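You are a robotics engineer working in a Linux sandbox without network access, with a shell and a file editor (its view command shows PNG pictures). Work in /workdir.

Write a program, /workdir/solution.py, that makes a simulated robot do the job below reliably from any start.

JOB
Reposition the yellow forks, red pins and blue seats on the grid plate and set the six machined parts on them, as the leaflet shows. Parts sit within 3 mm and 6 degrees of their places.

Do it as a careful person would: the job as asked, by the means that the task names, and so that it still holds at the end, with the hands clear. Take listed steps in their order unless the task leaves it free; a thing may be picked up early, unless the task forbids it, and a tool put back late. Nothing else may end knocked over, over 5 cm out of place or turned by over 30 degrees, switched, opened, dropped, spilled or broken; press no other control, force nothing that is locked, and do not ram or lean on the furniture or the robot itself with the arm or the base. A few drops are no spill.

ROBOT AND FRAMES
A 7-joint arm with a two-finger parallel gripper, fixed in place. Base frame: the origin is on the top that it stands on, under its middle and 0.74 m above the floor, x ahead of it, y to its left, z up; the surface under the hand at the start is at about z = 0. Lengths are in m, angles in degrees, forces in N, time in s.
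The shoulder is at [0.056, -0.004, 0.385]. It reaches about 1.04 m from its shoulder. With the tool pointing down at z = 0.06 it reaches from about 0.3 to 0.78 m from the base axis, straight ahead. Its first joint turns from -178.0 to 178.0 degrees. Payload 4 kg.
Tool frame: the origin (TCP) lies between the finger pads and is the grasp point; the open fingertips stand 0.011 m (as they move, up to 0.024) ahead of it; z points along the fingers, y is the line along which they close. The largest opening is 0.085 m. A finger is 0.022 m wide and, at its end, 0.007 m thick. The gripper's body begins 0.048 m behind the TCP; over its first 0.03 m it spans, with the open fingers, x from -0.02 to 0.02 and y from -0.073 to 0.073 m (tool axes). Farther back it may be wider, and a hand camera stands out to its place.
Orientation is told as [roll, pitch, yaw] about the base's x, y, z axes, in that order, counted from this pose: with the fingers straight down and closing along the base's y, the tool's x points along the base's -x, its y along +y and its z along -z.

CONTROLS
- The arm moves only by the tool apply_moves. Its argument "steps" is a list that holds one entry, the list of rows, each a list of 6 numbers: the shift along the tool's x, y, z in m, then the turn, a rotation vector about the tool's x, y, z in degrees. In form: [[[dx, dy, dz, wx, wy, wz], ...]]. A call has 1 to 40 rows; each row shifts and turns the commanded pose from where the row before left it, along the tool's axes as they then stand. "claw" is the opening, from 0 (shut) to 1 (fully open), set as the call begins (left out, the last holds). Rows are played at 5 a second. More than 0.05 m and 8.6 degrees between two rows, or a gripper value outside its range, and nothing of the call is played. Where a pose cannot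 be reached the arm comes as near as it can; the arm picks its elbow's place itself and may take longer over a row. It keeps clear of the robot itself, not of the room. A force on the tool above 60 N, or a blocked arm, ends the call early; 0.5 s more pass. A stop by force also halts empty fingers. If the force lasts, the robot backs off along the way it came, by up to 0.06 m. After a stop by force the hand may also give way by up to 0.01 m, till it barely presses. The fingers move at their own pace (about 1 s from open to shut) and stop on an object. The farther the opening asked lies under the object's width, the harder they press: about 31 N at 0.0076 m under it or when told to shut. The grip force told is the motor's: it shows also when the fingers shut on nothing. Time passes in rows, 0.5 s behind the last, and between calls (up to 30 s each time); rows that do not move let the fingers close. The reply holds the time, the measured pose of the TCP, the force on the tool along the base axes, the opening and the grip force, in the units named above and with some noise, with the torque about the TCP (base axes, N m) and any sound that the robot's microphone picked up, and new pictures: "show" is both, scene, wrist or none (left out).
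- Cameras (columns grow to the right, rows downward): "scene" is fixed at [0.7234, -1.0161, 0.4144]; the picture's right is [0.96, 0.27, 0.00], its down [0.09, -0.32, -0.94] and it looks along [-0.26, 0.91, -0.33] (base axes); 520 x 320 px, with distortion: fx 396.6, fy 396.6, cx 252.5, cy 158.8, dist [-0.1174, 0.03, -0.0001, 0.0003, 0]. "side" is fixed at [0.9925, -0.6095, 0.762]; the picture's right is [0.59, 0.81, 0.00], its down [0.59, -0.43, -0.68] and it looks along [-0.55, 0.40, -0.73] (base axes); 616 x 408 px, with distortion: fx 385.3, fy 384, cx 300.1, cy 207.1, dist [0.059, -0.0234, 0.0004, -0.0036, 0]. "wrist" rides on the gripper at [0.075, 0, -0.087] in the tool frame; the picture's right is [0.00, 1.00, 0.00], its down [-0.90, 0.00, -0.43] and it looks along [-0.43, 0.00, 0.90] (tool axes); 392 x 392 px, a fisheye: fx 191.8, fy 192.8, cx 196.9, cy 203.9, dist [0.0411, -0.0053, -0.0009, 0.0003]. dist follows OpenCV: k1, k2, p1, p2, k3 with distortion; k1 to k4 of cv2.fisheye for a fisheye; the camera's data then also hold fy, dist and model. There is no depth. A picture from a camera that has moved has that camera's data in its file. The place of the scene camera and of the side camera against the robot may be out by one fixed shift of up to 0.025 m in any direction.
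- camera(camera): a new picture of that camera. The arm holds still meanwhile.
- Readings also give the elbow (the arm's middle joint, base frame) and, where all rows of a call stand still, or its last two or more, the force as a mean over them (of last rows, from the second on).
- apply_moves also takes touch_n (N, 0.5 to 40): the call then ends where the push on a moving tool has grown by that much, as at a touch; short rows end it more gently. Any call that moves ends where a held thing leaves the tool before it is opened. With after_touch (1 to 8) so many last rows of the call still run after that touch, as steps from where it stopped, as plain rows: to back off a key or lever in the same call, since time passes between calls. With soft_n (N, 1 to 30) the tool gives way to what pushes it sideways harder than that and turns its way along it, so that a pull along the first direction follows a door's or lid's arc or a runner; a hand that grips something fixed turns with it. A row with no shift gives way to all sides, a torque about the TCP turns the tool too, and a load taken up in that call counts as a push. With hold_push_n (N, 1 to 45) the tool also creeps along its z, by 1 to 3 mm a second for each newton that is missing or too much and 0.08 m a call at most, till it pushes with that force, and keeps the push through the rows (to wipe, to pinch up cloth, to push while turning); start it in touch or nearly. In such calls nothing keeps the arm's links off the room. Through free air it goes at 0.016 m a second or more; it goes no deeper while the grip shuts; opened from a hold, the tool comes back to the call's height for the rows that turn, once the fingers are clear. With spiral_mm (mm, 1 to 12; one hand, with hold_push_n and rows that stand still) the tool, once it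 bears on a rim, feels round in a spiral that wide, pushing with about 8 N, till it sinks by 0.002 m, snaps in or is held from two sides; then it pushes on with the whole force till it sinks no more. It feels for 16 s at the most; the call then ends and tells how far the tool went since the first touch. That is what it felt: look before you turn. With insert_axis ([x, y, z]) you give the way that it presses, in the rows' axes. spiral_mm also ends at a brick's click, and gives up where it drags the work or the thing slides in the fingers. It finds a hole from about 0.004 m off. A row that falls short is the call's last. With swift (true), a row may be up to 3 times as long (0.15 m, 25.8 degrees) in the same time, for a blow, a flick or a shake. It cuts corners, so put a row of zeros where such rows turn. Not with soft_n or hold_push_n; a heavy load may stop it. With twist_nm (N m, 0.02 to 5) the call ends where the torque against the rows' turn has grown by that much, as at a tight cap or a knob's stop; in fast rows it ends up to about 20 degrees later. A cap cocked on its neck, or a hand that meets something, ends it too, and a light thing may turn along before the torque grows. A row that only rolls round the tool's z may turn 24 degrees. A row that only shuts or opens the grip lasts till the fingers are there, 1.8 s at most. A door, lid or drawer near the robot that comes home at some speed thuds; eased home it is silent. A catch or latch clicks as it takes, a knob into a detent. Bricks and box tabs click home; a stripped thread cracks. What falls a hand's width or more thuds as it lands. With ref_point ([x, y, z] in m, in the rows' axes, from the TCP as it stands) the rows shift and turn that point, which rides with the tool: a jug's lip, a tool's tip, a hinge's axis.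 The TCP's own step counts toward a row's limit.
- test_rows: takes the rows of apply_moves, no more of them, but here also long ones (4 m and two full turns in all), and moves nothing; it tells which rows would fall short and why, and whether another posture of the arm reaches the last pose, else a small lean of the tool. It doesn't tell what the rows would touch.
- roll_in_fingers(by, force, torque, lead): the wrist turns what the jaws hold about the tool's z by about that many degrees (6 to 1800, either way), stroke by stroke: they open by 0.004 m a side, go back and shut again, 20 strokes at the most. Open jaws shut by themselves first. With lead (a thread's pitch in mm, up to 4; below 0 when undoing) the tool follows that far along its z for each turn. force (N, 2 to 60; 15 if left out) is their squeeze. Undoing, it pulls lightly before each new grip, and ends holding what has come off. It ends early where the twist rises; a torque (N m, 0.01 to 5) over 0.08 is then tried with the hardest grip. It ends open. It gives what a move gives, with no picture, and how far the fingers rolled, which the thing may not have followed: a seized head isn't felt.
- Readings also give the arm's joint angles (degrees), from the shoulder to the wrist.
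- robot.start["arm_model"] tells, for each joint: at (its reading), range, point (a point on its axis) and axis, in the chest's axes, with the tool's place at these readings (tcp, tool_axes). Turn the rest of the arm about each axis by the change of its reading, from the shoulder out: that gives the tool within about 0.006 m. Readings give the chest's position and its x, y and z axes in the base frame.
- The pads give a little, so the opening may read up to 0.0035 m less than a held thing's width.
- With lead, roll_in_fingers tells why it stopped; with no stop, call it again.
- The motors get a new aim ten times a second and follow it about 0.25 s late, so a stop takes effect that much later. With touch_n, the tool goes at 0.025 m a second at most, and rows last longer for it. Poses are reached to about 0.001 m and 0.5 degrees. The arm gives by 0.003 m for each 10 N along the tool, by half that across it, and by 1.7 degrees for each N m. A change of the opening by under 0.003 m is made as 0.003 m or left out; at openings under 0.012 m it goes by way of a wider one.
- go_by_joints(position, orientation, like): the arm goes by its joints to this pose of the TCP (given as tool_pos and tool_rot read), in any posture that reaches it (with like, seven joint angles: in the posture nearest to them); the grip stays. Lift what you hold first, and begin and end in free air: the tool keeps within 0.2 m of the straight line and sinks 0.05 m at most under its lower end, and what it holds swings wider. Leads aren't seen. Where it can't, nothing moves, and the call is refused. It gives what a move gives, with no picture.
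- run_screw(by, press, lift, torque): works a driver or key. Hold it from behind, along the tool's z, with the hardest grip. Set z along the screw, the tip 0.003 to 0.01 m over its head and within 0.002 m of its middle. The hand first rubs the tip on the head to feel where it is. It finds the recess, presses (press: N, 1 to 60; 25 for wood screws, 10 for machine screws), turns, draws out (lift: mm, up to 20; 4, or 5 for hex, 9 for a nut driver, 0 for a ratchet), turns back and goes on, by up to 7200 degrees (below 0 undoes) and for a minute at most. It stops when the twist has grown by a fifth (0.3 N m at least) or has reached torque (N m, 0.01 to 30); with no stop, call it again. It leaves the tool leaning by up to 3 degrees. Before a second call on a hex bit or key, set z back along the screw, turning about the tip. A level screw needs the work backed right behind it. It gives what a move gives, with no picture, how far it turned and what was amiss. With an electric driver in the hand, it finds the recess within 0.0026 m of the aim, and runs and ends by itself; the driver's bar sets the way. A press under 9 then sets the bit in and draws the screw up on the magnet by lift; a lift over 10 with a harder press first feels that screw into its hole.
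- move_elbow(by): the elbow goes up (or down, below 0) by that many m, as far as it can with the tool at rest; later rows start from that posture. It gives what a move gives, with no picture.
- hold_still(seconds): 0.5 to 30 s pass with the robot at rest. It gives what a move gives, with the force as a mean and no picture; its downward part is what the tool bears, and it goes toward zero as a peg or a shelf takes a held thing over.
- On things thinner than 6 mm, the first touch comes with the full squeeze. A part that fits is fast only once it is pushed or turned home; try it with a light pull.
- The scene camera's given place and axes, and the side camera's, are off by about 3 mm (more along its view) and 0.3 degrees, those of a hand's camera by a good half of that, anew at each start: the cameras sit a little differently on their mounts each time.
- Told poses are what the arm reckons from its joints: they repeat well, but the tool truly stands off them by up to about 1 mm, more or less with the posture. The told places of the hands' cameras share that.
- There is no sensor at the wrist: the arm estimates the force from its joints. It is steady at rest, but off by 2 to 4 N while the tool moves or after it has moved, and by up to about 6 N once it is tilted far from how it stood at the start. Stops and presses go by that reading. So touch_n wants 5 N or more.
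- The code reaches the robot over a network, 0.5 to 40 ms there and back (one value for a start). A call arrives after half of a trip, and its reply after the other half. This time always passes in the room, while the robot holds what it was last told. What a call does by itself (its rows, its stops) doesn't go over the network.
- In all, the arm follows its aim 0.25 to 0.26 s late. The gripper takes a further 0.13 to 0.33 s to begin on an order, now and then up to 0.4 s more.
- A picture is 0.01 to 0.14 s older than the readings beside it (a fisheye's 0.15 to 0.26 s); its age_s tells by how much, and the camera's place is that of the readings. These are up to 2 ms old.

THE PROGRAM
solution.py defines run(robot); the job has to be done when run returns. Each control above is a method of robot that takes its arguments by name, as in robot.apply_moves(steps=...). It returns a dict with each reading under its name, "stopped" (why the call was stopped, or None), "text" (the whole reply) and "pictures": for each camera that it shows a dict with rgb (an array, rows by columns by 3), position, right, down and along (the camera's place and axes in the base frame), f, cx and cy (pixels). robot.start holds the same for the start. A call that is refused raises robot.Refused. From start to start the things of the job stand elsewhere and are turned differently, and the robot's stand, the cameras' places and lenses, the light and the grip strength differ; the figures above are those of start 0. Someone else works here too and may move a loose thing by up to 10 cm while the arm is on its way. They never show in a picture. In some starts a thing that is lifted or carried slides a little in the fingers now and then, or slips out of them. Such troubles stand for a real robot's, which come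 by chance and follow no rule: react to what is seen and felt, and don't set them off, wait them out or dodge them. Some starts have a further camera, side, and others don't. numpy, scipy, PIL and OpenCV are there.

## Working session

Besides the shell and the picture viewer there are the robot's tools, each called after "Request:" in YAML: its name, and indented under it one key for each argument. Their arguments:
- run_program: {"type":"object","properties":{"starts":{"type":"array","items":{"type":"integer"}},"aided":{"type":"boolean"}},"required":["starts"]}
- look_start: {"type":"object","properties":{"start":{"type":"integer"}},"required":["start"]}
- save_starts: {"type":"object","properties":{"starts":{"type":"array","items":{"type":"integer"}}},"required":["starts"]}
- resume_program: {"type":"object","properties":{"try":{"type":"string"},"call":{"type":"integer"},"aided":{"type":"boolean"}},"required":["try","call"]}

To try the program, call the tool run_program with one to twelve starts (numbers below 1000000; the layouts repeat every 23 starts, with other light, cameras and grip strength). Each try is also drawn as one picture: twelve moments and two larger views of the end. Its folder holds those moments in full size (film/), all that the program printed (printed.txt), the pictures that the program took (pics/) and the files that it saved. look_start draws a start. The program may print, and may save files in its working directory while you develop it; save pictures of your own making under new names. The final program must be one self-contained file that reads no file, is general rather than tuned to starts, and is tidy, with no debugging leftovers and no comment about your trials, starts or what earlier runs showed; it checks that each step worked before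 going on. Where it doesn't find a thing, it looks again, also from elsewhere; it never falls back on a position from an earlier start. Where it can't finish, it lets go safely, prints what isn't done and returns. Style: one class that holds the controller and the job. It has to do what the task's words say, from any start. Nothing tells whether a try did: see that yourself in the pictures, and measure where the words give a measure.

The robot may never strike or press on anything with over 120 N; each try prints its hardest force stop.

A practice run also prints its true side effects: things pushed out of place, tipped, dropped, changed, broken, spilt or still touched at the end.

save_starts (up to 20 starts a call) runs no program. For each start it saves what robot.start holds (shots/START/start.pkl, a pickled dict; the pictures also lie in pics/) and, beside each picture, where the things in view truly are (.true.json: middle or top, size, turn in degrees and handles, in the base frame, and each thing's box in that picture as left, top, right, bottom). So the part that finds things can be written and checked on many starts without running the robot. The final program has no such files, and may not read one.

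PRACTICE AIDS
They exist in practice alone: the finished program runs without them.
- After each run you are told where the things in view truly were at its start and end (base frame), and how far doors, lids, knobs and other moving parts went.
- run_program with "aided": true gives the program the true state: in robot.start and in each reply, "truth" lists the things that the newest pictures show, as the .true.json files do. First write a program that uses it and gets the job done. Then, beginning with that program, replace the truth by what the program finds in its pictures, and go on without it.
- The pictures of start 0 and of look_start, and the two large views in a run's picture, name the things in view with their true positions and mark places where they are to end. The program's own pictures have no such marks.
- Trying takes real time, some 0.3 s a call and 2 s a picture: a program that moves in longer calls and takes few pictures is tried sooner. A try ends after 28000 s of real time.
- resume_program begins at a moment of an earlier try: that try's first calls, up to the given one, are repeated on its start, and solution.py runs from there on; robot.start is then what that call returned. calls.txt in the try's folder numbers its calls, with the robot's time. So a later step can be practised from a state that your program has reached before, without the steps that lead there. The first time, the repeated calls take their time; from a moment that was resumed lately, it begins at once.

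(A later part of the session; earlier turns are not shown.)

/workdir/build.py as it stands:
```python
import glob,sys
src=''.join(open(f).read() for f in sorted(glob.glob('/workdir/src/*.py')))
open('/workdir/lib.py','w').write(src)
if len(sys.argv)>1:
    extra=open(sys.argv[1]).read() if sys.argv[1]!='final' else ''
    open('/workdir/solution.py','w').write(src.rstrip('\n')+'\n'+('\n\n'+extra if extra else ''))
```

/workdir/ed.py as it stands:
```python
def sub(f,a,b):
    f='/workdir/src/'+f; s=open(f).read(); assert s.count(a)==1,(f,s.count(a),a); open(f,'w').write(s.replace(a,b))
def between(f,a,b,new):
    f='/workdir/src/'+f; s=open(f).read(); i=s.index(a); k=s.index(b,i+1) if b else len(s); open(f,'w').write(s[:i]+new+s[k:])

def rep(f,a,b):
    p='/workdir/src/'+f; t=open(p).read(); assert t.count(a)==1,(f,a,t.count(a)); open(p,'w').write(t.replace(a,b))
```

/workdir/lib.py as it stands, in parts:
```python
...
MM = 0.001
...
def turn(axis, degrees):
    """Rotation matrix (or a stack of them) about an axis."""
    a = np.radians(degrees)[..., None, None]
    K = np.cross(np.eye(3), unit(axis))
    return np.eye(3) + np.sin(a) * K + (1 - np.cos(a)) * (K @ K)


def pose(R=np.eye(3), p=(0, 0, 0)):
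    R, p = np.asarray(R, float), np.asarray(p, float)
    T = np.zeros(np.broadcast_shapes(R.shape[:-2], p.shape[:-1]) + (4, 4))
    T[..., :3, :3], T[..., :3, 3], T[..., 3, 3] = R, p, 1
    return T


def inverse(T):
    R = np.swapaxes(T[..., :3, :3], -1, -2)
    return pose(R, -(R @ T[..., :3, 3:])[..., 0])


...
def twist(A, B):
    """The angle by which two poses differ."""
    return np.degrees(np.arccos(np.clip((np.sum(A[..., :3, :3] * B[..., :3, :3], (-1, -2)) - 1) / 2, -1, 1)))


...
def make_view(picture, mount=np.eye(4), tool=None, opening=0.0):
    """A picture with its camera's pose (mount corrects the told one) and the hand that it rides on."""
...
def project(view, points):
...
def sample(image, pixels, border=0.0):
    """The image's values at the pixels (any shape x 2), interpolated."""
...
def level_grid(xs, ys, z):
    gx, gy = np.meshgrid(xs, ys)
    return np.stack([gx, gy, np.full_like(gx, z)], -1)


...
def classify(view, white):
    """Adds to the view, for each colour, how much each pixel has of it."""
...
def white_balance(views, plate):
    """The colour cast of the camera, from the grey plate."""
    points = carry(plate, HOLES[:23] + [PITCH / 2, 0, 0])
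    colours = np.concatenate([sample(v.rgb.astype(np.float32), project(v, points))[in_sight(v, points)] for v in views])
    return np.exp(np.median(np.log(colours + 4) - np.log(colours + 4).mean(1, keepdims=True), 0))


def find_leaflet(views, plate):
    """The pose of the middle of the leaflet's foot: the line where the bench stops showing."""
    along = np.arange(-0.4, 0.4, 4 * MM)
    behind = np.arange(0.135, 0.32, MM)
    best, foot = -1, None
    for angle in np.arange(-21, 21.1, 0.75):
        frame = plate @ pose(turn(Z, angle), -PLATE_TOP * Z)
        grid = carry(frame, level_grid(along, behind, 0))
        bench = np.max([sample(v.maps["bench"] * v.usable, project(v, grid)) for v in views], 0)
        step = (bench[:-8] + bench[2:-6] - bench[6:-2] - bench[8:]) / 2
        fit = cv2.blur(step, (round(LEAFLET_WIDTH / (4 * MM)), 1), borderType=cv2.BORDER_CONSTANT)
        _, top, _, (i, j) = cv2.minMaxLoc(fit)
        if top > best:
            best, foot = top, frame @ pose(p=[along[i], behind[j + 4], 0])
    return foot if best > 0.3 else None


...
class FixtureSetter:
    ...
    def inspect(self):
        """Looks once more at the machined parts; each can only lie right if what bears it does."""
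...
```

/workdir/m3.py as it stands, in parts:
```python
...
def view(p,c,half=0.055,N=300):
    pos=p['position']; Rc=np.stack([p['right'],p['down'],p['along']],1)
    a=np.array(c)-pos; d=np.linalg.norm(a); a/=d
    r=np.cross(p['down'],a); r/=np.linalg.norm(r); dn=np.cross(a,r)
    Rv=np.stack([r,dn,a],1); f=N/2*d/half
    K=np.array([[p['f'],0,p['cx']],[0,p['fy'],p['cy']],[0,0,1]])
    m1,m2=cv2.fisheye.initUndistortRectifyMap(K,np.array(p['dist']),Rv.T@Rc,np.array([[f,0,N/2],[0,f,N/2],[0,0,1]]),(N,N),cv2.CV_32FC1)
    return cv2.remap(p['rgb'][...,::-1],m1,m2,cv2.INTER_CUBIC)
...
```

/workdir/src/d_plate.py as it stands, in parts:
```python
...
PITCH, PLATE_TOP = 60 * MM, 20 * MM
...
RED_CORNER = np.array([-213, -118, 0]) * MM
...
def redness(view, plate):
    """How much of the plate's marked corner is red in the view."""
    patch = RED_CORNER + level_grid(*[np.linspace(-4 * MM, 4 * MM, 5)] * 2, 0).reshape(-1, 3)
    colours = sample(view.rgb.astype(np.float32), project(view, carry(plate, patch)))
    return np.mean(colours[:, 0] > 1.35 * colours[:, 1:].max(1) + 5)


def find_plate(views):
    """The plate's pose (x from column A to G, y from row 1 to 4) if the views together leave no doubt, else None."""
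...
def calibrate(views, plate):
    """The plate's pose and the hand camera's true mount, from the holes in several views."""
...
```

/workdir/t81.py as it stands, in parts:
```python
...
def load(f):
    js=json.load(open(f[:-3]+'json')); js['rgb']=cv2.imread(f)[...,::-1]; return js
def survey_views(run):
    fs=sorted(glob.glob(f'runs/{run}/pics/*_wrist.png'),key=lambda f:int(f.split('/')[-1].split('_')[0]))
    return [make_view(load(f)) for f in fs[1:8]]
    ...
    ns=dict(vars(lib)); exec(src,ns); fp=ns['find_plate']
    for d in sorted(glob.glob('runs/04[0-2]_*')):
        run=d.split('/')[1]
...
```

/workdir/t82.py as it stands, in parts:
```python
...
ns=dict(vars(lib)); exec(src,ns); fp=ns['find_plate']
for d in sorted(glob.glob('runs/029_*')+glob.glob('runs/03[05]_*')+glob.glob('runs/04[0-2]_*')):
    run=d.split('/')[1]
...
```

```bash
cd /workdir && export OMP_NUM_THREADS=1 OPENBLAS_NUM_THREADS=1 && cat > t83.py <<'E'
from t81 import *
import os
src=inspect.getsource(find_leaflet).replace("return foot if best > 0.3 else None","return foot,best")
ns=dict(vars(lib)); exec(src,ns); fl=ns['find_leaflet']
cam=None; plates={}; feet={}; bests=[]
for d in sorted(glob.glob('runs/029_*')+glob.glob('runs/03[05]_*')+glob.glob('runs/04[0-2]_*')):
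    run=d.split('/')[1]; n=int(run.split('start')[1])
    vs=survey_views(run)
    if len(vs)<7: continue
    P,M=calibrate(vs,find_plate(vs)); w=white_balance(vs,P)
    TOOLCAM=pose(np.array([[0,1,0],[-0.9,0,-0.43],[-0.43,0,0.9]]).T/[1,0.9974,0.9974],[0.075,0,-0.087])
    for v in vs:
        v.T=v.told@M; v.tool=v.told@inverse(TOOLCAM); v.opening=0.085; classify(v,w)
    F,b=fl(vs,P); bests.append(round(b,2))
    plates.setdefault(n%23,[]).append(P); feet.setdefault(n%23,[]).append(F)
print('leaflet scores',sorted(bests)[:10])
print('plate spread',[round(1e3*max(np.linalg.norm((a-p[0])[:3,3]) for a in p),1) for p in plates.values()])
print('foot spread',[round(1e3*max(np.linalg.norm((a-p[0])[:3,3]) for a in p)) for p in feet.values()])
seen={}; res=collections.Counter(); worst=collections.defaultdict(float)
for d in sorted(glob.glob('runs/*_start*'))+sorted(glob.glob('shots/*')):
    n=int(d.split('start')[1]) if 'runs' in d else int(d.split('/')[1])
    if n in seen or not os.path.exists(d+'/pics/000_wrist.png'): continue
    seen[n]=1; got=[]
    for name in ('wrist','side','scene'):
        f=f'{d}/pics/000_{name}.png'
        if not os.path.exists(f): res['no '+name]+=1; continue
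        T=find_plate([make_view(load(f))])
        if T is None: res[name+' none']+=1; continue
        P=plates[n%23][0]; e=np.linalg.norm((T-P)[:3,3]); a=float(twist(T,P))
        if e>0.04 or a>3: print('WRONG',d,name,round(e*1e3),round(a))
        else: worst[name]=max(worst[name],round(e*1e3)); got.append(name)
    res['starts']+=1; res['none at all']+=not got; res['only side']+=got==['side']
print(res,dict(worst))
E
time python3 t83.py
```

```text
leaflet scores [0.58, 0.73, 0.74, 0.76, 0.77, 0.78, 0.8, 0.8, 0.8, 0.8]
plate spread [np.float64(1.7), np.float64(0.9), np.float64(0.9), np.float64(0.8), np.float64(1.9), np.float64(1.7), np.float64(1.9), np.float64(1.1), np.float64(0.4), np.float64(1.1), np.float64(1.4), np.float64(0.5), np.float64(1.2), np.float64(0.8), np.float64(1.1), np.float64(1.1), np.float64(1.0), np.float64(0.8), np.float64(1.2), np.float64(0.6), np.float64(0.8), np.float64(1.2), np.float64(0.0)]
foot spread [2, 2, 2, 1, 5, 4, 6, 3, 1, 5, 1, 5, 3, 2, 1, 1, 2, 1, 8, 4, 1, 1, 0]
WRONG runs/005_start0 scene 48 0
WRONG runs/009_start4 scene 43 0
WRONG runs/010_start10 scene 55 0
WRONG runs/010_start11 scene 53 0
WRONG runs/010_start7 side 47 0
WRONG runs/010_start9 scene 56 0
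WRONG runs/023_start63 scene 48 0
WRONG runs/023_start68 scene 51 0
WRONG runs/029_start1016 scene 43 0
WRONG runs/029_start1018 scene 57 0
WRONG runs/030_start1024 scene 46 0
WRONG runs/030_start1025 scene 56 0
WRONG runs/030_start1027 scene 42 0
WRONG runs/030_start1031 scene 46 1
WRONG runs/030_start1032 scene 46 0
WRONG runs/030_start1033 scene 44 0
WRONG runs/031_start111 scene 56 0
WRONG runs/031_start112 scene 40 1
WRONG runs/032_start127 scene 45 1
WRONG runs/032_start128 scene 40 0
WRONG runs/032_start136 scene 50 0
WRONG runs/032_start137 scene 51 0
WRONG runs/032_start138 scene 44 0
WRONG runs/033_start141 scene 45 1
WRONG runs/033_start142 scene 43 0
WRONG runs/033_start144 scene 42 0
WRONG runs/034_start152 scene 40 0
WRONG runs/034_start156 scene 56 0
WRONG runs/035_start1040 scene 42 0
WRONG runs/035_start1042 scene 50 0
WRONG runs/039_start2300 scene 42 0
WRONG runs/040_start1054 scene 44 0
WRONG runs/040_start1055 scene 52 0
WRONG runs/040_start2344 scene 47 0
WRONG runs/041_start137904 scene 45 0
WRONG runs/042_start161009 scene 64 1
WRONG shots/2050 scene 56 0
WRONG shots/2073 scene 51 1
WRONG shots/2121 scene 45 0
WRONG shots/2310 scene 41 1
WRONG shots/2327 scene 59 0
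Counter({'starts': 221, 'wrist none': 49, 'scene none': 28, 'side none': 19, 'only side': 11, 'none at all': 3}) {'wrist': 7, 'side': 39, 'scene': 39}
real	2m54.402s
user	2m46.688s
sys	0m11.582s
```

```bash
cd /workdir && export OMP_NUM_THREADS=1 OPENBLAS_NUM_THREADS=1 && python3 - <<'E'
from ed import *
between('d_plate.py','def redness(','def find_plate','''def redness(view, middle, step):
    """How red the view shows the marked corner of a plate with this middle and this step from column to column."""
    patch = (RED_CORNER + level_grid(*[np.linspace(-4 * MM, 4 * MM, 5)] * 2, 0)) @ [1, 1j, 0] * step / PITCH + middle
    points = np.stack([patch.real, patch.imag, np.full(patch.shape, PLATE_TOP)], -1)
    colours = sample(view.rgb.astype(np.float32), project(view, points))
    return np.mean(colours[..., 0] > 1.35 * colours[..., 1:].max(-1) + 5)


''')
between('d_plate.py','    if windows[0][0] < max(14','def measure_holes','''    votes, middle, step = windows[0]
    lead = sum(redness(view, middle, step) - redness(view, middle, -step) for view in views)
    if votes < max(14, windows[1][0] + 2) or abs(lead) < 0.25:
        return None
    # A camera that is higher than told shows the plate too small and too near.
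    eye = np.mean([view.T[:2, 3] @ [1, 1j] for view in views])
    middle = eye + (middle - eye) * PITCH / abs(step)
    return pose(turn(Z, np.angle(step * lead, deg=True)), [middle.real, middle.imag, PLATE_TOP])


''')
E
python3 build.py && time python3 t83.py | cut -c1-300
```

```text
leaflet scores [0.58, 0.73, 0.74, 0.76, 0.77, 0.78, 0.8, 0.8, 0.8, 0.8]
plate spread [np.float64(1.6), np.float64(0.9), np.float64(0.9), np.float64(0.8), np.float64(1.9), np.float64(1.7), np.float64(1.9), np.float64(1.1), np.float64(0.4), np.float64(1.1), np.float64(1.3), np.float64(0.5), np.float64(1.2), np.float64(0.8), np.float64(1.1), np.float64(1.1), np.float64(1.0
foot spread [2, 2, 2, 1, 5, 4, 6, 3, 1, 5, 1, 5, 3, 2, 1, 1, 2, 1, 8, 4, 1, 1, 0]
Counter({'starts': 221, 'wrist none': 47, 'side none': 19, 'scene none': 18, 'only side': 3, 'none at all': 2}) {'wrist': 6, 'side': 26, 'scene': 27}
real	3m11.808s
user	3m7.214s
sys	0m9.419s
```

```bash
cd /workdir && export OMP_NUM_THREADS=1 OPENBLAS_NUM_THREADS=1 && python3 build.py final && cp solution.py cache/solution_044.py && awk 'length>120' solution.py | wc -l && python3 -m pyflakes solution.py 2>/dev/null; diff cache/solution_040.py solution.py
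```

```text
0
318,320c318,319
< def find_plate(view):
<     """The plate's pose (x from column A to G, y from row 1 to 4), or None."""
<     spots = dark_spots(view) @ [1, 1j]
---
> def hole_lattice(spots):
>     """The lattice with the holes' pitch that most of the spots lie on: their count, its origin and its step."""
322c321
<     best, cells = 0, None
---
>     best = 0, 0, PITCH
332,334c331,348
<         if near.sum() > best and abs(abs(step) - PITCH) < 5 * MM:
<             best, cells, lattice = near.sum(), np.round(at[near]), (origin, step)
<     if best < 14:
---
>         if near.sum() > best[0] and abs(abs(step) - PITCH) < 5 * MM:
>             best = near.sum(), origin, step
>     return best
> 
> 
> def redness(view, middle, step):
>     """How red the view shows the marked corner of a plate with this middle and this step from column to column."""
>     patch = (RED_CORNER + level_grid(*[np.linspace(-4 * MM, 4 * MM, 5)] * 2, 0)) @ [1, 1j, 0] * step / PITCH + middle
>     points = np.stack([patch.real, patch.imag, np.full(patch.shape, PLATE_TOP)], -1)
>     colours = sample(view.rgb.astype(np.float32), project(view, points))
>     return np.mean(colours[..., 0] > 1.35 * colours[..., 1:].max(-1) + 5)
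> 
> 
> def find_plate(views):
>     """The plate's pose (x from column A to G, y from row 1 to 4) if the views together leave no doubt, else None."""
>     spots = [dark_spots(view) @ [1, 1j] for view in views]
>     count, origin, step = max(map(hole_lattice, spots), key=lambda lattice: lattice[0], default=[0] * 3)
>     if count < 14:
335a350,353
>     at = (np.concatenate(spots) - origin) / step
>     at = at[abs(at - np.round(at)) < (0.1 if len(views) == 1 else 0.16)]
>     cells = np.round(at)
>     origin += step * np.mean(at - cells)
337c355
<     for way in (1, 1j):
---
>     for way, a, b in itertools.product((1, 1j), range(-6, 1), range(-3, 1)):
339,341c357,358
<         for a, b in itertools.product(range(-6, 1), range(-3, 1)):
<             inside = (c.real > a - 0.5) & (c.real < a + 6.5) & (c.imag > b - 0.5) & (c.imag < b + 3.5)
<             windows.append((inside.sum(), lattice[0] + lattice[1] * way * complex(a + 3, b + 1.5), lattice[1] * way))
---
>         inside = (c.real > a - 0.5) & (c.real < a + 6.5) & (c.imag > b - 0.5) & (c.imag < b + 3.5)
>         windows.append((inside.sum(), origin + step * way * complex(a + 3, b + 1.5), step * way))
343c360,362
<     if windows[0][0] < max(14, windows[1][0] + 2):
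---
>     votes, middle, step = windows[0]
>     lead = sum(redness(view, middle, step) - redness(view, middle, -step) for view in views)
>     if votes < max(14, windows[1][0] + 2) or abs(lead) < 0.25:
345,353c364,367
<     _, middle, along = windows[0]
<     plates = [pose(turn(Z, np.angle(along, deg=True) + flip), [middle.real, middle.imag, PLATE_TOP])
<               for flip in (0, 180)]
<     patch = RED_CORNER + level_grid(*[np.linspace(-4 * MM, 4 * MM, 5)] * 2, 0).reshape(-1, 3)
<     colours = [sample(view.rgb.astype(np.float32), project(view, carry(T, patch))) for T in plates]
<     red = [np.mean(c[:, 0] > 1.35 * np.maximum(c[:, 1], c[:, 2]) + 5) for c in colours]
<     if abs(red[0] - red[1]) < 0.25:
<         return None
<     return plates[int(np.argmax(red))]
---
>     # A camera that is higher than told shows the plate too small and too near.
>     eye = np.mean([view.T[:2, 3] @ [1, 1j] for view in views])
>     middle = eye + (middle - eye) * PITCH / abs(step)
>     return pose(turn(Z, np.angle(step * lead, deg=True)), [middle.real, middle.imag, PLATE_TOP])
1633c1647
<             if (plate := find_plate(self.picture())) is not None:
---
>             if (plate := find_plate([self.picture()])) is not None:
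1640c1654
<         plates = (find_plate(make_view(pictures[name])) for name in ("wrist", "side", "scene") if name in pictures)
---
>         plates = (find_plate([make_view(pictures[name])]) for name in ("wrist", "side", "scene") if name in pictures)
1664a1679,1688
>     def measure_plate(self, views):
>         """Measures the plate and the camera's mount in the views; while these leave a doubt, it adds more."""
>         for spot in (RED_CORNER, -RED_CORNER, 0 * Z) * 2:
>             if (plate := find_plate(views)) is not None:
>                 plate, self.mount = calibrate(views, plate)
>                 return self.set_plate(plate)
>             view = self.look_at(carry(self.plate, spot * 0.7), 0.3, unlike=views)
>             views += [] if view is None else [view]
>         raise Trouble("the plate could not be measured")
> 
1669,1674c1693,1694
<         if len(views) < 3:
<             raise Trouble("the bench could not be pictured")
<         plate = next((T for T in map(find_plate, views) if T is not None), self.plate)
<         plate, self.mount = calibrate(views, plate)
<         self.set_plate(plate)
<         self.white = white_balance(views, plate)
---
>         self.measure_plate(views)
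>         self.white = white_balance(views, self.plate)
1679,1680c1699,1700
<         self.walls = wall_heights(map_grid(), plate, self.leaflet)
<         self.discover(views, plate[:3, 3], 0.62)
---
>         self.walls = wall_heights(map_grid(), self.plate, self.leaflet)
>         self.discover(views, self.plate[:3, 3], 0.62)
```

Request:
run_program:
  starts: [92001,1059,1082,1060,1061,1062,1063,1064,1065,1066,1067,1068]

```text
start 92001: the program ran to its end; ended at 580 s after 320 calls; force stops 0; side effects: none; picture: runs/044_start92001/film.png
truly, at the start (base frame, m): yellow fork middle [0.3, -0.049, 0.045], turned 180.0 degrees; yellow fork middle [0.3, -0.109, 0.045], turned 180.0 degrees; red locating pin middle [0.706, -0.17, 0.024], turned 17.0 degrees; red locating pin middle [0.477, 0.065, 0.024], turned 94.0 degrees; red locating pin middle [0.384, 0.031, 0.024], turned 28.0 degrees; red locating pin middle [0.644, -0.323, 0.012], turned 0.0 degrees; blue seat middle [0.876, -0.087, 0.018], turned -148.0 degrees; blue seat middle [0.77, 0.085, 0.018], turned 151.0 degrees; blue seat middle [0.332, 0.154, 0.018], turned 172.0 degrees; brass shaft middle [0.769, -0.189, 0.012], turned -94.0 degrees; pillow block middle [0.882, -0.211, 0.022], turned 157.0 degrees; black tie bar middle [0.713, -0.077, 0.008], turned 94.0 degrees; brass bush middle [0.396, 0.105, 0.02], turned 91.0 degrees; steel bush middle [0.189, 0.115, 0.02], turned 44.0 degrees; nylon bush middle [0.21, -0.239, 0.02], turned 143.0 degrees; leaflet middle [0.471, -0.452, 0.133], turned -177.0 degrees
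truly, at the end (base frame, m): yellow fork middle [0.626, -0.195, 0.045], turned 90.0 degrees; yellow fork middle [0.514, -0.195, 0.045], turned -90.0 degrees; red locating pin middle [0.51, -0.045, 0.031], turned 13.0 degrees; red locating pin middle [0.57, -0.045, 0.031], turned 78.0 degrees; red locating pin middle [0.63, -0.045, 0.031], turned -76.0 degrees; red locating pin middle [0.45, -0.106, 0.031], turned -86.0 degrees; blue seat middle [0.27, -0.226, 0.025], turned 78.0 degrees; blue seat middle [0.329, -0.166, 0.025], turned -146.0 degrees; blue seat middle [0.39, -0.226, 0.025], turned 54.0 degrees; brass shaft middle [0.57, -0.195, 0.066], turned 0.0 degrees; pillow block middle [0.601, -0.045, 0.058], turned 179.0 degrees; black tie bar middle [0.48, -0.076, 0.044], turned -135.0 degrees; brass bush middle [0.39, -0.226, 0.052], turned -40.0 degrees; steel bush middle [0.329, -0.166, 0.052], turned -105.0 degrees; nylon bush middle [0.269, -0.225, 0.052], turned 141.0 degrees; leaflet middle [0.471, -0.452, 0.133], turned -177.0 degrees
All is in place.

start 1059: the program ran to its end; ended at 3236 s after 1083 calls; force stops 0; side effects: none; picture: runs/044_start1059/film.png
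truly, at the start (base frame, m): yellow fork middle [0.3, -0.049, 0.045], turned 180.0 degrees; yellow fork middle [0.3, -0.109, 0.045], turned 180.0 degrees; red locating pin middle [0.706, -0.17, 0.024], turned 17.0 degrees; red locating pin middle [0.477, 0.065, 0.024], turned 94.0 degrees; red locating pin middle [0.384, 0.031, 0.024], turned 28.0 degrees; red locating pin middle [0.644, -0.323, 0.012], turned 0.0 degrees; blue seat middle [0.876, -0.087, 0.018], turned -148.0 degrees; blue seat middle [0.77, 0.085, 0.018], turned 151.0 degrees; blue seat middle [0.332, 0.154, 0.018], turned 172.0 degrees; brass shaft middle [0.769, -0.189, 0.012], turned -94.0 degrees; pillow block middle [0.882, -0.211, 0.022], turned 157.0 degrees; black tie bar middle [0.713, -0.077, 0.008], turned 94.0 degrees; brass bush middle [0.396, 0.105, 0.02], turned 91.0 degrees; steel bush middle [0.189, 0.115, 0.02], turned 44.0 degrees; nylon bush middle [0.21, -0.239, 0.02], turned 143.0 degrees
truly, at the end (base frame, m): yellow fork middle [0.626, -0.195, 0.045], turned 90.0 degrees; yellow fork middle [0.514, -0.195, 0.045], turned -90.0 degrees; red locating pin middle [0.51, -0.045, 0.031], turned -49.0 degrees; red locating pin middle [0.57, -0.045, 0.031], turned 179.0 degrees; red locating pin middle [0.63, -0.046, 0.031], turned -154.0 degrees; red locating pin middle [0.45, -0.105, 0.031], turned 94.0 degrees; blue seat middle [0.27, -0.225, 0.025], turned 79.0 degrees; blue seat middle [0.329, -0.165, 0.025], turned -146.0 degrees; blue seat middle [0.39, -0.225, 0.025], turned 2.0 degrees; brass shaft middle [0.57, -0.195, 0.066], turned 0.0 degrees; pillow block middle [0.601, -0.045, 0.058], turned -180.0 degrees; black tie bar middle [0.48, -0.075, 0.044], turned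 -135.0 degrees; brass bush middle [0.391, -0.226, 0.052], turned -27.0 degrees; steel bush middle [0.329, -0.165, 0.052], turned -106.0 degrees; nylon bush middle [0.27, -0.225, 0.052], turned 85.0 degrees; leaflet middle [0.471, -0.453, 0.133], turned -177.0 degrees
Trying again: the pin slipped.
Trying again: the pin slipped.
Stopping: a nylon bush is nowhere to be seen.
Not done: nylon bush at G4.

start 1082: the program ran to its end; ended at 622 s after 332 calls; force stops 0; side effects: none; picture: runs/044_start1082/film.png
truly, at the start (base frame, m): yellow fork middle [0.3, -0.049, 0.045], turned -180.0 degrees; yellow fork middle [0.3, -0.109, 0.045], turned -180.0 degrees; red locating pin middle [0.706, -0.17, 0.024], turned 17.0 degrees; red locating pin middle [0.477, 0.065, 0.024], turned 94.0 degrees; red locating pin middle [0.384, 0.031, 0.024], turned 28.0 degrees; red locating pin middle [0.644, -0.323, 0.012], turned 0.0 degrees; blue seat middle [0.876, -0.087, 0.018], turned -148.0 degrees; blue seat middle [0.77, 0.085, 0.018], turned 151.0 degrees; blue seat middle [0.332, 0.154, 0.018], turned 172.0 degrees; brass shaft middle [0.769, -0.189, 0.012], turned -94.0 degrees; pillow block middle [0.882, -0.211, 0.022], turned 157.0 degrees; black tie bar middle [0.713, -0.077, 0.008], turned 94.0 degrees; brass bush middle [0.396, 0.105, 0.02], turned 91.0 degrees; steel bush middle [0.189, 0.115, 0.02], turned 44.0 degrees; nylon bush middle [0.21, -0.239, 0.02], turned 143.0 degrees; leaflet middle [0.471, -0.452, 0.133], turned -177.0 degrees
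truly, at the end (base frame, m): yellow fork middle [0.626, -0.195, 0.045], turned 90.0 degrees; yellow fork middle [0.514, -0.195, 0.045], turned -89.0 degrees; red locating pin middle [0.57, -0.045, 0.031], turned 109.0 degrees; red locating pin middle [0.51, -0.045, 0.031], turned 93.0 degrees; red locating pin middle [0.63, -0.045, 0.031], turned 179.0 degrees; red locating pin middle [0.45, -0.105, 0.031], turned -87.0 degrees; blue seat middle [0.27, -0.225, 0.025], turned 63.0 degrees; blue seat middle [0.33, -0.165, 0.025], turned -149.0 degrees; blue seat middle [0.39, -0.225, 0.025], turned 48.0 degrees; brass shaft middle [0.57, -0.195, 0.066], turned 0.0 degrees; pillow block middle [0.601, -0.044, 0.058], turned 180.0 degrees; black tie bar middle [0.48, -0.075, 0.044], turned -135.0 degrees; brass bush middle [0.39, -0.226, 0.052], turned -20.0 degrees; steel bush middle [0.329, -0.166, 0.052], turned -107.0 degrees; nylon bush middle [0.27, -0.226, 0.052], turned 69.0 degrees; leaflet middle [0.471, -0.452, 0.133], turned -177.0 degrees
All is in place.

start 1060: the program ran to its end; ended at 736 s after 422 calls; force stops 0; side effects: none; picture: runs/044_start1060/film.png
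truly, at the start (base frame, m): yellow fork middle [0.108, 0.407, 0.018], turned 108.0 degrees; yellow fork middle [0.3, 0.191, 0.045], turned 180.0 degrees; red locating pin middle [0.448, 0.027, 0.024], turned -89.0 degrees; red locating pin middle [0.715, 0.156, 0.024], turned -82.0 degrees; red locating pin middle [0.568, 0.018, 0.024], turned -18.0 degrees; red locating pin middle [0.521, 0.42, 0.024], turned -92.0 degrees; blue seat middle [0.453, 0.326, 0.019], turned 1.0 degrees; blue seat middle [0.689, 0.012, 0.019], turned 34.0 degrees; blue seat middle [0.359, 0.313, 0.018], turned 129.0 degrees; brass shaft middle [0.794, 0.054, 0.012], turned 102.0 degrees; pillow block middle [0.821, 0.178, 0.022], turned -159.0 degrees; black tie bar middle [0.784, 0.318, 0.008], turned -44.0 degrees; brass bush middle [0.054, 0.376, 0.02], turned -37.0 degrees; steel bush middle [0.202, 0.176, 0.02], turned -148.0 degrees; nylon bush middle [0.203, 0.093, 0.02], turned -161.0 degrees; leaflet middle [0.537, -0.129, 0.133], turned -177.0 degrees
truly, at the end (base frame, m): yellow fork middle [0.626, 0.104, 0.045], turned 91.0 degrees; yellow fork middle [0.514, 0.105, 0.045], turned -90.0 degrees; red locating pin middle [0.57, 0.255, 0.031], turned 73.0 degrees; red locating pin middle [0.51, 0.255, 0.031], turned -81.0 degrees; red locating pin middle [0.63, 0.255, 0.031], turned -94.0 degrees; red locating pin middle [0.45, 0.195, 0.031], turned -61.0 degrees; blue seat middle [0.39, 0.075, 0.025], turned -27.0 degrees; blue seat middle [0.33, 0.135, 0.025], turned -148.0 degrees; blue seat middle [0.27, 0.075, 0.025], turned 157.0 degrees; brass shaft middle [0.57, 0.105, 0.066], turned 0.0 degrees; pillow block middle [0.601, 0.256, 0.058], turned 180.0 degrees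; black tie bar middle [0.48, 0.225, 0.044], turned 45.0 degrees; brass bush middle [0.39, 0.075, 0.052], turned 36.0 degrees; steel bush middle [0.33, 0.135, 0.052], turned -89.0 degrees; nylon bush middle [0.27, 0.076, 0.052], turned -57.0 degrees; leaflet middle [0.537, -0.129, 0.133], turned -177.0 degrees
Trying again: the pin slipped.
Trying again: the pin slipped.
Trying again: the pin slipped.
Trying again: the seat slipped.
All is in place.

start 1061: the program ran to its end; ended at 636 s after 341 calls; force stops 0; side effects: none; picture: runs/044_start1061/film.png
truly, at the start (base frame, m): yellow fork middle [0.221, 0.468, 0.018], turned 121.0 degrees; yellow fork middle [0.25, 0.241, 0.045], turned 180.0 degrees; red locating pin middle [0.168, 0.238, 0.024], turned -73.0 degrees; red locating pin middle [0.503, 0.078, 0.024], turned -12.0 degrees; red locating pin middle [0.466, 0.45, 0.024], turned 91.0 degrees; red locating pin middle [0.132, 0.392, 0.012], turned -56.0 degrees; blue seat middle [0.618, 0.446, 0.018], turned 2.0 degrees; blue seat middle [0.364, 0.379, 0.019], turned -2.0 degrees; blue seat middle [0.339, 0.069, 0.018], turned -19.0 degrees; brass shaft middle [0.82, 0.078, 0.012], turned 90.0 degrees; pillow block middle [0.7, 0.498, 0.022], turned -106.0 degrees; black tie bar middle [0.743, 0.208, 0.008], turned 166.0 degrees; brass bush middle [0.221, 0.376, 0.02], turned -17.0 degrees; steel bush middle [0.117, 0.431, 0.02], turned 7.0 degrees; nylon bush middle [0.098, 0.271, 0.02], turned -164.0 degrees; leaflet middle [0.369, -0.088, 0.133], turned 179.0 degrees
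truly, at the end (base frame, m): yellow fork middle [0.576, 0.155, 0.045], turned 89.0 degrees; yellow fork middle [0.464, 0.155, 0.045], turned -90.0 degrees; red locating pin middle [0.58, 0.305, 0.031], turned 91.0 degrees; red locating pin middle [0.46, 0.305, 0.031], turned -101.0 degrees; red locating pin middle [0.401, 0.245, 0.031], turned 122.0 degrees; red locating pin middle [0.52, 0.305, 0.031], turned 102.0 degrees; blue seat middle [0.221, 0.125, 0.025], turned -146.0 degrees; blue seat middle [0.28, 0.185, 0.025], turned 71.0 degrees; blue seat middle [0.34, 0.125, 0.025], turned 15.0 degrees; brass shaft middle [0.519, 0.154, 0.066], turned 180.0 degrees; pillow block middle [0.55, 0.305, 0.058], turned 1.0 degrees; black tie bar middle [0.43, 0.276, 0.044], turned -135.0 degrees; brass bush middle [0.34, 0.126, 0.052], turned -74.0 degrees; steel bush middle [0.281, 0.186, 0.052], turned 5.0 degrees; nylon bush middle [0.221, 0.126, 0.052], turned 166.0 degrees; leaflet middle [0.369, -0.088, 0.133], turned 179.0 degrees
All is in place.

start 1062: the program ran to its end; ended at 731 s after 388 calls; force stops 0; side effects: none; picture: runs/044_start1062/film.png
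truly, at the start (base frame, m): yellow fork middle [0.3, 0.301, 0.045], turned 180.0 degrees; yellow fork middle [0.419, 0.052, 0.011], turned 0.0 degrees; red locating pin middle [0.217, 0.257, 0.024], turned 144.0 degrees; red locating pin middle [0.175, 0.166, 0.012], turned -93.0 degrees; red locating pin middle [0.58, 0.438, 0.024], turned 48.0 degrees; red locating pin middle [0.395, 0.357, 0.024], turned 5.0 degrees; blue seat middle [0.653, 0.051, 0.019], turned -1.0 degrees; blue seat middle [0.79, 0.275, 0.018], turned -6.0 degrees; blue seat middle [0.512, 0.412, 0.018], turned 19.0 degrees; brass shaft middle [0.874, 0.171, 0.012], turned 132.0 degrees; pillow block middle [0.783, -0.024, 0.022], turned -154.0 degrees; black tie bar middle [0.813, 0.338, 0.008], turned 178.0 degrees; brass bush middle [0.09, 0.27, 0.02], turned -145.0 degrees; steel bush middle [0.401, 0.433, 0.02], turned 16.0 degrees; nylon bush middle [0.34, 0.392, 0.02], turned -167.0 degrees; leaflet middle [0.431, -0.087, 0.133], turned 177.0 degrees
truly, at the end (base frame, m): yellow fork middle [0.514, 0.154, 0.045], turned -90.0 degrees; yellow fork middle [0.626, 0.154, 0.045], turned 90.0 degrees; red locating pin middle [0.63, 0.305, 0.031], turned -54.0 degrees; red locating pin middle [0.57, 0.305, 0.031], turned 71.0 degrees; red locating pin middle [0.451, 0.245, 0.031], turned 82.0 degrees; red locating pin middle [0.51, 0.305, 0.031], turned 96.0 degrees; blue seat middle [0.331, 0.185, 0.025], turned -145.0 degrees; blue seat middle [0.39, 0.125, 0.025], turned -156.0 degrees; blue seat middle [0.27, 0.125, 0.025], turned -25.0 degrees; brass shaft middle [0.571, 0.154, 0.066], turned -180.0 degrees; pillow block middle [0.6, 0.305, 0.058], turned 180.0 degrees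; black tie bar middle [0.481, 0.276, 0.044], turned 45.0 degrees; brass bush middle [0.391, 0.126, 0.052], turned -147.0 degrees; steel bush middle [0.331, 0.185, 0.052], turned 15.0 degrees; nylon bush middle [0.27, 0.125, 0.052], turned 135.0 degrees; leaflet middle [0.431, -0.087, 0.133], turned 177.0 degrees
All is in place.

start 1063: the program ran to its end; ended at 753 s after 403 calls; force stops 0; side effects: none; picture: runs/044_start1063/film.png
truly, at the start (base frame, m): yellow fork middle [0.823, 0.212, 0.018], turned -77.0 degrees; yellow fork middle [0.714, 0.136, 0.028], turned 19.0 degrees; red locating pin middle [0.263, 0.513, 0.024], turned -46.0 degrees; red locating pin middle [0.225, 0.171, 0.012], turned -90.0 degrees; red locating pin middle [0.378, 0.104, 0.012], turned 0.0 degrees; red locating pin middle [0.264, 0.225, 0.024], turned 42.0 degrees; blue seat middle [0.606, 0.432, 0.018], turned 33.0 degrees; blue seat middle [0.366, 0.051, 0.018], turned 54.0 degrees; blue seat middle [0.462, 0.449, 0.019], turned -2.0 degrees; brass shaft middle [0.075, 0.261, 0.012], turned 1.0 degrees; pillow block middle [0.187, 0.533, 0.022], turned -71.0 degrees; black tie bar middle [0.262, 0.003, 0.008], turned 143.0 degrees; brass bush middle [0.515, 0.146, 0.02], turned -161.0 degrees; steel bush middle [0.826, 0.33, 0.02], turned 16.0 degrees; nylon bush middle [0.855, 0.128, 0.02], turned 168.0 degrees
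truly, at the end (base frame, m): yellow fork middle [0.323, 0.345, 0.045], turned -90.0 degrees; yellow fork middle [0.436, 0.345, 0.045], turned 90.0 degrees; red locating pin middle [0.32, 0.195, 0.031], turned -15.0 degrees; red locating pin middle [0.5, 0.255, 0.031], turned -138.0 degrees; red locating pin middle [0.38, 0.195, 0.031], turned -94.0 degrees; red locating pin middle [0.44, 0.195, 0.031], turned 31.0 degrees; blue seat middle [0.68, 0.375, 0.025], turned -57.0 degrees; blue seat middle [0.62, 0.316, 0.025], turned 7.0 degrees; blue seat middle [0.56, 0.375, 0.025], turned -117.0 degrees; brass shaft middle [0.38, 0.345, 0.066], turned 180.0 degrees; pillow block middle [0.35, 0.195, 0.058], turned 180.0 degrees; black tie bar middle [0.471, 0.225, 0.044], turned -135.0 degrees; brass bush middle [0.56, 0.375, 0.052], turned -150.0 degrees; steel bush middle [0.62, 0.316, 0.052], turned -29.0 degrees; nylon bush middle [0.68, 0.376, 0.052], turned -175.0 degrees; leaflet middle [0.519, 0.6, 0.133], turned -4.0 degrees
Trying again: the seat slipped.
All is in place.

start 1064: the program ran to its end; ended at 740 s after 426 calls; force stops 0; side effects: none; picture: runs/044_start1064/film.png
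truly, at the start (base frame, m): yellow fork middle [0.683, 0.001, 0.018], turned -48.0 degrees; yellow fork middle [0.75, 0.159, 0.045], turned 0.0 degrees; red locating pin middle [0.49, 0.0, 0.012], turned 19.0 degrees; red locating pin middle [0.655, 0.364, 0.012], turned -5.0 degrees; red locating pin middle [0.618, 0.03, 0.012], turned 117.0 degrees; red locating pin middle [0.863, 0.115, 0.024], turned -120.0 degrees; blue seat middle [0.384, 0.024, 0.019], turned 176.0 degrees; blue seat middle [0.374, 0.329, 0.018], turned 179.0 degrees; blue seat middle [0.582, 0.349, 0.019], turned -3.0 degrees; brass shaft middle [0.262, 0.441, 0.012], turned 26.0 degrees; pillow block middle [0.322, 0.151, 0.022], turned 95.0 degrees; black tie bar middle [0.265, 0.033, 0.008], turned -80.0 degrees; brass bush middle [0.791, -0.069, 0.02], turned 178.0 degrees; steel bush middle [0.928, 0.052, 0.02], turned 8.0 degrees; nylon bush middle [0.926, 0.168, 0.02], turned -23.0 degrees
truly, at the end (base frame, m): yellow fork middle [0.536, 0.245, 0.045], turned 90.0 degrees; yellow fork middle [0.424, 0.245, 0.045], turned -90.0 degrees; red locating pin middle [0.54, 0.096, 0.031], turned 170.0 degrees; red locating pin middle [0.6, 0.155, 0.031], turned -124.0 degrees; red locating pin middle [0.42, 0.095, 0.031], turned 51.0 degrees; red locating pin middle [0.48, 0.095, 0.031], turned 164.0 degrees; blue seat middle [0.66, 0.276, 0.025], turned -53.0 degrees; blue seat middle [0.78, 0.276, 0.025], turned -104.0 degrees; blue seat middle [0.72, 0.216, 0.025], turned -144.0 degrees; brass shaft middle [0.48, 0.246, 0.066], turned 0.0 degrees; pillow block middle [0.451, 0.095, 0.058], turned 0.0 degrees; black tie bar middle [0.57, 0.126, 0.044], turned -135.0 degrees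; brass bush middle [0.66, 0.276, 0.052], turned 176.0 degrees; steel bush middle [0.72, 0.216, 0.052], turned -5.0 degrees; nylon bush middle [0.781, 0.276, 0.052], turned -40.0 degrees; leaflet middle [0.609, 0.509, 0.133], turned 0.0 degrees
All is in place.

start 1065: the program ran to its end; ended at 663 s after 373 calls; force stops 0; side effects: none; picture: runs/044_start1065/film.png
truly, at the start (base frame, m): yellow fork middle [0.364, 0.214, 0.018], turned 176.0 degrees; yellow fork middle [0.431, 0.064, 0.045], turned -135.0 degrees; red locating pin middle [0.662, 0.053, 0.024], turned -62.0 degrees; red locating pin middle [0.628, 0.451, 0.024], turned 179.0 degrees; red locating pin middle [0.475, 0.275, 0.024], turned 11.0 degrees; red locating pin middle [0.349, 0.145, 0.012], turned -33.0 degrees; blue seat middle [0.825, 0.19, 0.019], turned 47.0 degrees; blue seat middle [0.561, 0.373, 0.018], turned 67.0 degrees; blue seat middle [0.258, 0.163, 0.018], turned -52.0 degrees; brass shaft middle [0.826, 0.402, 0.012], turned 151.0 degrees; pillow block middle [0.457, 0.378, 0.022], turned -54.0 degrees; black tie bar middle [0.548, 0.49, 0.008], turned 174.0 degrees; brass bush middle [0.325, -0.054, 0.02], turned -131.0 degrees; steel bush middle [0.317, 0.038, 0.02], turned -129.0 degrees; nylon bush middle [0.226, -0.02, 0.02], turned -108.0 degrees; leaflet middle [0.734, -0.076, 0.133], turned -136.0 degrees
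truly, at the end (base frame, m): yellow fork middle [0.643, 0.155, 0.045], turned -45.0 degrees; yellow fork middle [0.722, 0.234, 0.045], turned 135.0 degrees; red locating pin middle [0.533, 0.258, 0.031], turned 18.0 degrees; red locating pin middle [0.619, 0.343, 0.031], turned 59.0 degrees; red locating pin middle [0.577, 0.301, 0.031], turned 114.0 degrees; red locating pin middle [0.534, 0.173, 0.031], turned 108.0 degrees; blue seat middle [0.491, -0.039, 0.025], turned -68.0 degrees; blue seat middle [0.492, 0.046, 0.025], turned 95.0 degrees; blue seat middle [0.576, 0.046, 0.025], turned 159.0 degrees; brass shaft middle [0.684, 0.194, 0.066], turned -135.0 degrees; pillow block middle [0.598, 0.323, 0.058], turned 45.0 degrees; black tie bar middle [0.534, 0.216, 0.044], turned 90.0 degrees; brass bush middle [0.576, 0.046, 0.052], turned 125.0 degrees; steel bush middle [0.491, 0.045, 0.052], turned 126.0 degrees; nylon bush middle [0.492, -0.04, 0.052], turned 119.0 degrees; leaflet middle [0.734, -0.076, 0.133], turned -136.0 degrees
Trying again: the pin slipped.
All is in place.

start 1066: the program ran to its end; ended at 866 s after 489 calls; force stops 0; side effects: none; picture: runs/044_start1066/film.png
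truly, at the start (base frame, m): yellow fork middle [0.7, -0.251, 0.045], turned 0.0 degrees; yellow fork middle [0.578, -0.34, 0.018], turned 103.0 degrees; red locating pin middle [0.372, -0.373, 0.024], turned 150.0 degrees; red locating pin middle [0.495, -0.022, 0.024], turned 122.0 degrees; red locating pin middle [0.68, -0.324, 0.024], turned -90.0 degrees; red locating pin middle [0.473, -0.361, 0.024], turned 49.0 degrees; blue seat middle [0.331, -0.004, 0.019], turned 5.0 degrees; blue seat middle [0.669, -0.002, 0.019], turned 1.0 degrees; blue seat middle [0.61, -0.135, 0.025], turned 0.0 degrees; brass shaft middle [0.106, -0.233, 0.012], turned -18.0 degrees; pillow block middle [0.2, -0.078, 0.022], turned 117.0 degrees; black tie bar middle [0.311, -0.445, 0.008], turned -106.0 degrees; brass bush middle [0.803, -0.222, 0.02], turned 128.0 degrees; steel bush middle [0.862, -0.382, 0.02], turned -142.0 degrees; nylon bush middle [0.873, -0.22, 0.02], turned -24.0 degrees; leaflet middle [0.638, 0.14, 0.133], turned 6.0 degrees
truly, at the end (base frame, m): yellow fork middle [0.374, -0.105, 0.045], turned -90.0 degrees; yellow fork middle [0.486, -0.105, 0.045], turned 90.0 degrees; red locating pin middle [0.431, -0.255, 0.031], turned -75.0 degrees; red locating pin middle [0.49, -0.255, 0.031], turned 43.0 degrees; red locating pin middle [0.55, -0.195, 0.031], turned -72.0 degrees; red locating pin middle [0.371, -0.255, 0.031], turned 138.0 degrees; blue seat middle [0.61, -0.075, 0.025], turned 176.0 degrees; blue seat middle [0.67, -0.135, 0.025], turned -41.0 degrees; blue seat middle [0.73, -0.075, 0.025], turned -94.0 degrees; brass shaft middle [0.43, -0.106, 0.066], turned 0.0 degrees; pillow block middle [0.401, -0.254, 0.058], turned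 -180.0 degrees; black tie bar middle [0.52, -0.225, 0.044], turned -135.0 degrees; brass bush middle [0.61, -0.075, 0.052], turned -146.0 degrees; steel bush middle [0.67, -0.135, 0.052], turned -96.0 degrees; nylon bush middle [0.731, -0.075, 0.052], turned 37.0 degrees
Trying again: the fork slipped.
Trying again: the seat slipped.
Trying again: the seat did not go onto its place.
All is in place.

start 1067: the program ran to its end; ended at 650 s after 359 calls; force stops 0; side effects: none; picture: runs/044_start1067/film.png
truly, at the start (base frame, m): yellow fork middle [0.75, 0.199, 0.045], turned 0.0 degrees; yellow fork middle [0.98, 0.1, 0.018], turned -56.0 degrees; red locating pin middle [0.311, 0.239, 0.024], turned -14.0 degrees; red locating pin middle [0.316, 0.158, 0.024], turned 7.0 degrees; red locating pin middle [0.532, 0.114, 0.012], turned 175.0 degrees; red locating pin middle [0.643, 0.124, 0.024], turned 92.0 degrees; blue seat middle [0.578, 0.429, 0.018], turned 40.0 degrees; blue seat middle [0.196, 0.391, 0.018], turned -12.0 degrees; blue seat middle [0.738, 0.446, 0.019], turned 6.0 degrees; brass shaft middle [0.218, 0.256, 0.012], turned -168.0 degrees; pillow block middle [0.299, 0.384, 0.022], turned -145.0 degrees; black tie bar middle [0.577, 0.049, 0.008], turned -61.0 degrees; brass bush middle [0.785, 0.046, 0.02], turned 150.0 degrees; steel bush middle [0.671, 0.075, 0.02], turned 81.0 degrees; nylon bush middle [0.855, 0.204, 0.02], turned 170.0 degrees
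truly, at the end (base frame, m): yellow fork middle [0.536, 0.345, 0.045], turned 90.0 degrees; yellow fork middle [0.424, 0.345, 0.045], turned -90.0 degrees; red locating pin middle [0.48, 0.195, 0.031], turned -14.0 degrees; red locating pin middle [0.42, 0.195, 0.031], turned -23.0 degrees; red locating pin middle [0.54, 0.195, 0.031], turned -93.0 degrees; red locating pin middle [0.6, 0.256, 0.031], turned 94.0 degrees; blue seat middle [0.78, 0.375, 0.025], turned -39.0 degrees; blue seat middle [0.66, 0.375, 0.025], turned 97.0 degrees; blue seat middle [0.72, 0.316, 0.025], turned -27.0 degrees; brass shaft middle [0.481, 0.345, 0.066], turned 180.0 degrees; pillow block middle [0.45, 0.196, 0.058], turned 180.0 degrees; black tie bar middle [0.57, 0.226, 0.044], turned -135.0 degrees; brass bush middle [0.66, 0.376, 0.052], turned 89.0 degrees; steel bush middle [0.721, 0.316, 0.052], turned 82.0 degrees; nylon bush middle [0.78, 0.376, 0.052], turned 171.0 degrees; leaflet middle [0.726, 0.591, 0.133], turned -2.0 degrees
All is in place.

start 1068: the program ran to its end; ended at 582 s after 328 calls; force stops 0; side effects: none; picture: runs/044_start1068/film.png
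truly, at the start (base frame, m): yellow fork middle [0.35, 0.201, 0.045], turned -180.0 degrees; yellow fork middle [0.337, 0.277, 0.041], turned 132.0 degrees; red locating pin middle [0.666, -0.024, 0.024], turned 107.0 degrees; red locating pin middle [0.533, 0.301, 0.024], turned -13.0 degrees; red locating pin middle [0.738, 0.185, 0.024], turned 126.0 degrees; red locating pin middle [0.542, 0.391, 0.024], turned -166.0 degrees; blue seat middle [0.497, -0.049, 0.019], turned 3.0 degrees; blue seat middle [0.426, 0.265, 0.018], turned 67.0 degrees; blue seat middle [0.408, -0.029, 0.018], turned -33.0 degrees; brass shaft middle [0.876, 0.13, 0.012], turned -86.0 degrees; pillow block middle [0.783, 0.067, 0.022], turned 67.0 degrees; black tie bar middle [0.777, 0.306, 0.008], turned 144.0 degrees; brass bush middle [0.149, 0.268, 0.02], turned -122.0 degrees; steel bush middle [0.182, 0.159, 0.02], turned 177.0 degrees; nylon bush middle [0.282, -0.033, 0.02], turned 120.0 degrees; leaflet middle [0.406, -0.188, 0.133], turned -175.0 degrees
truly, at the end (base frame, m): yellow fork middle [0.676, 0.055, 0.045], turned 91.0 degrees; yellow fork middle [0.564, 0.055, 0.045], turned -90.0 degrees; red locating pin middle [0.62, 0.205, 0.031], turned 17.0 degrees; red locating pin middle [0.56, 0.205, 0.031], turned -11.0 degrees; red locating pin middle [0.68, 0.205, 0.031], turned -35.0 degrees; red locating pin middle [0.5, 0.145, 0.031], turned -167.0 degrees; blue seat middle [0.38, 0.085, 0.025], turned -139.0 degrees; blue seat middle [0.44, 0.025, 0.025], turned 121.0 degrees; blue seat middle [0.32, 0.025, 0.025], turned -108.0 degrees; brass shaft middle [0.621, 0.054, 0.066], turned -180.0 degrees; pillow block middle [0.651, 0.205, 0.058], turned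 180.0 degrees; black tie bar middle [0.531, 0.175, 0.044], turned 45.0 degrees; brass bush middle [0.44, 0.026, 0.052], turned -107.0 degrees; steel bush middle [0.379, 0.086, 0.052], turned -91.0 degrees; nylon bush middle [0.32, 0.026, 0.052], turned -165.0 degrees; leaflet middle [0.406, -0.188, 0.133], turned -175.0 degrees
All is in place.
```

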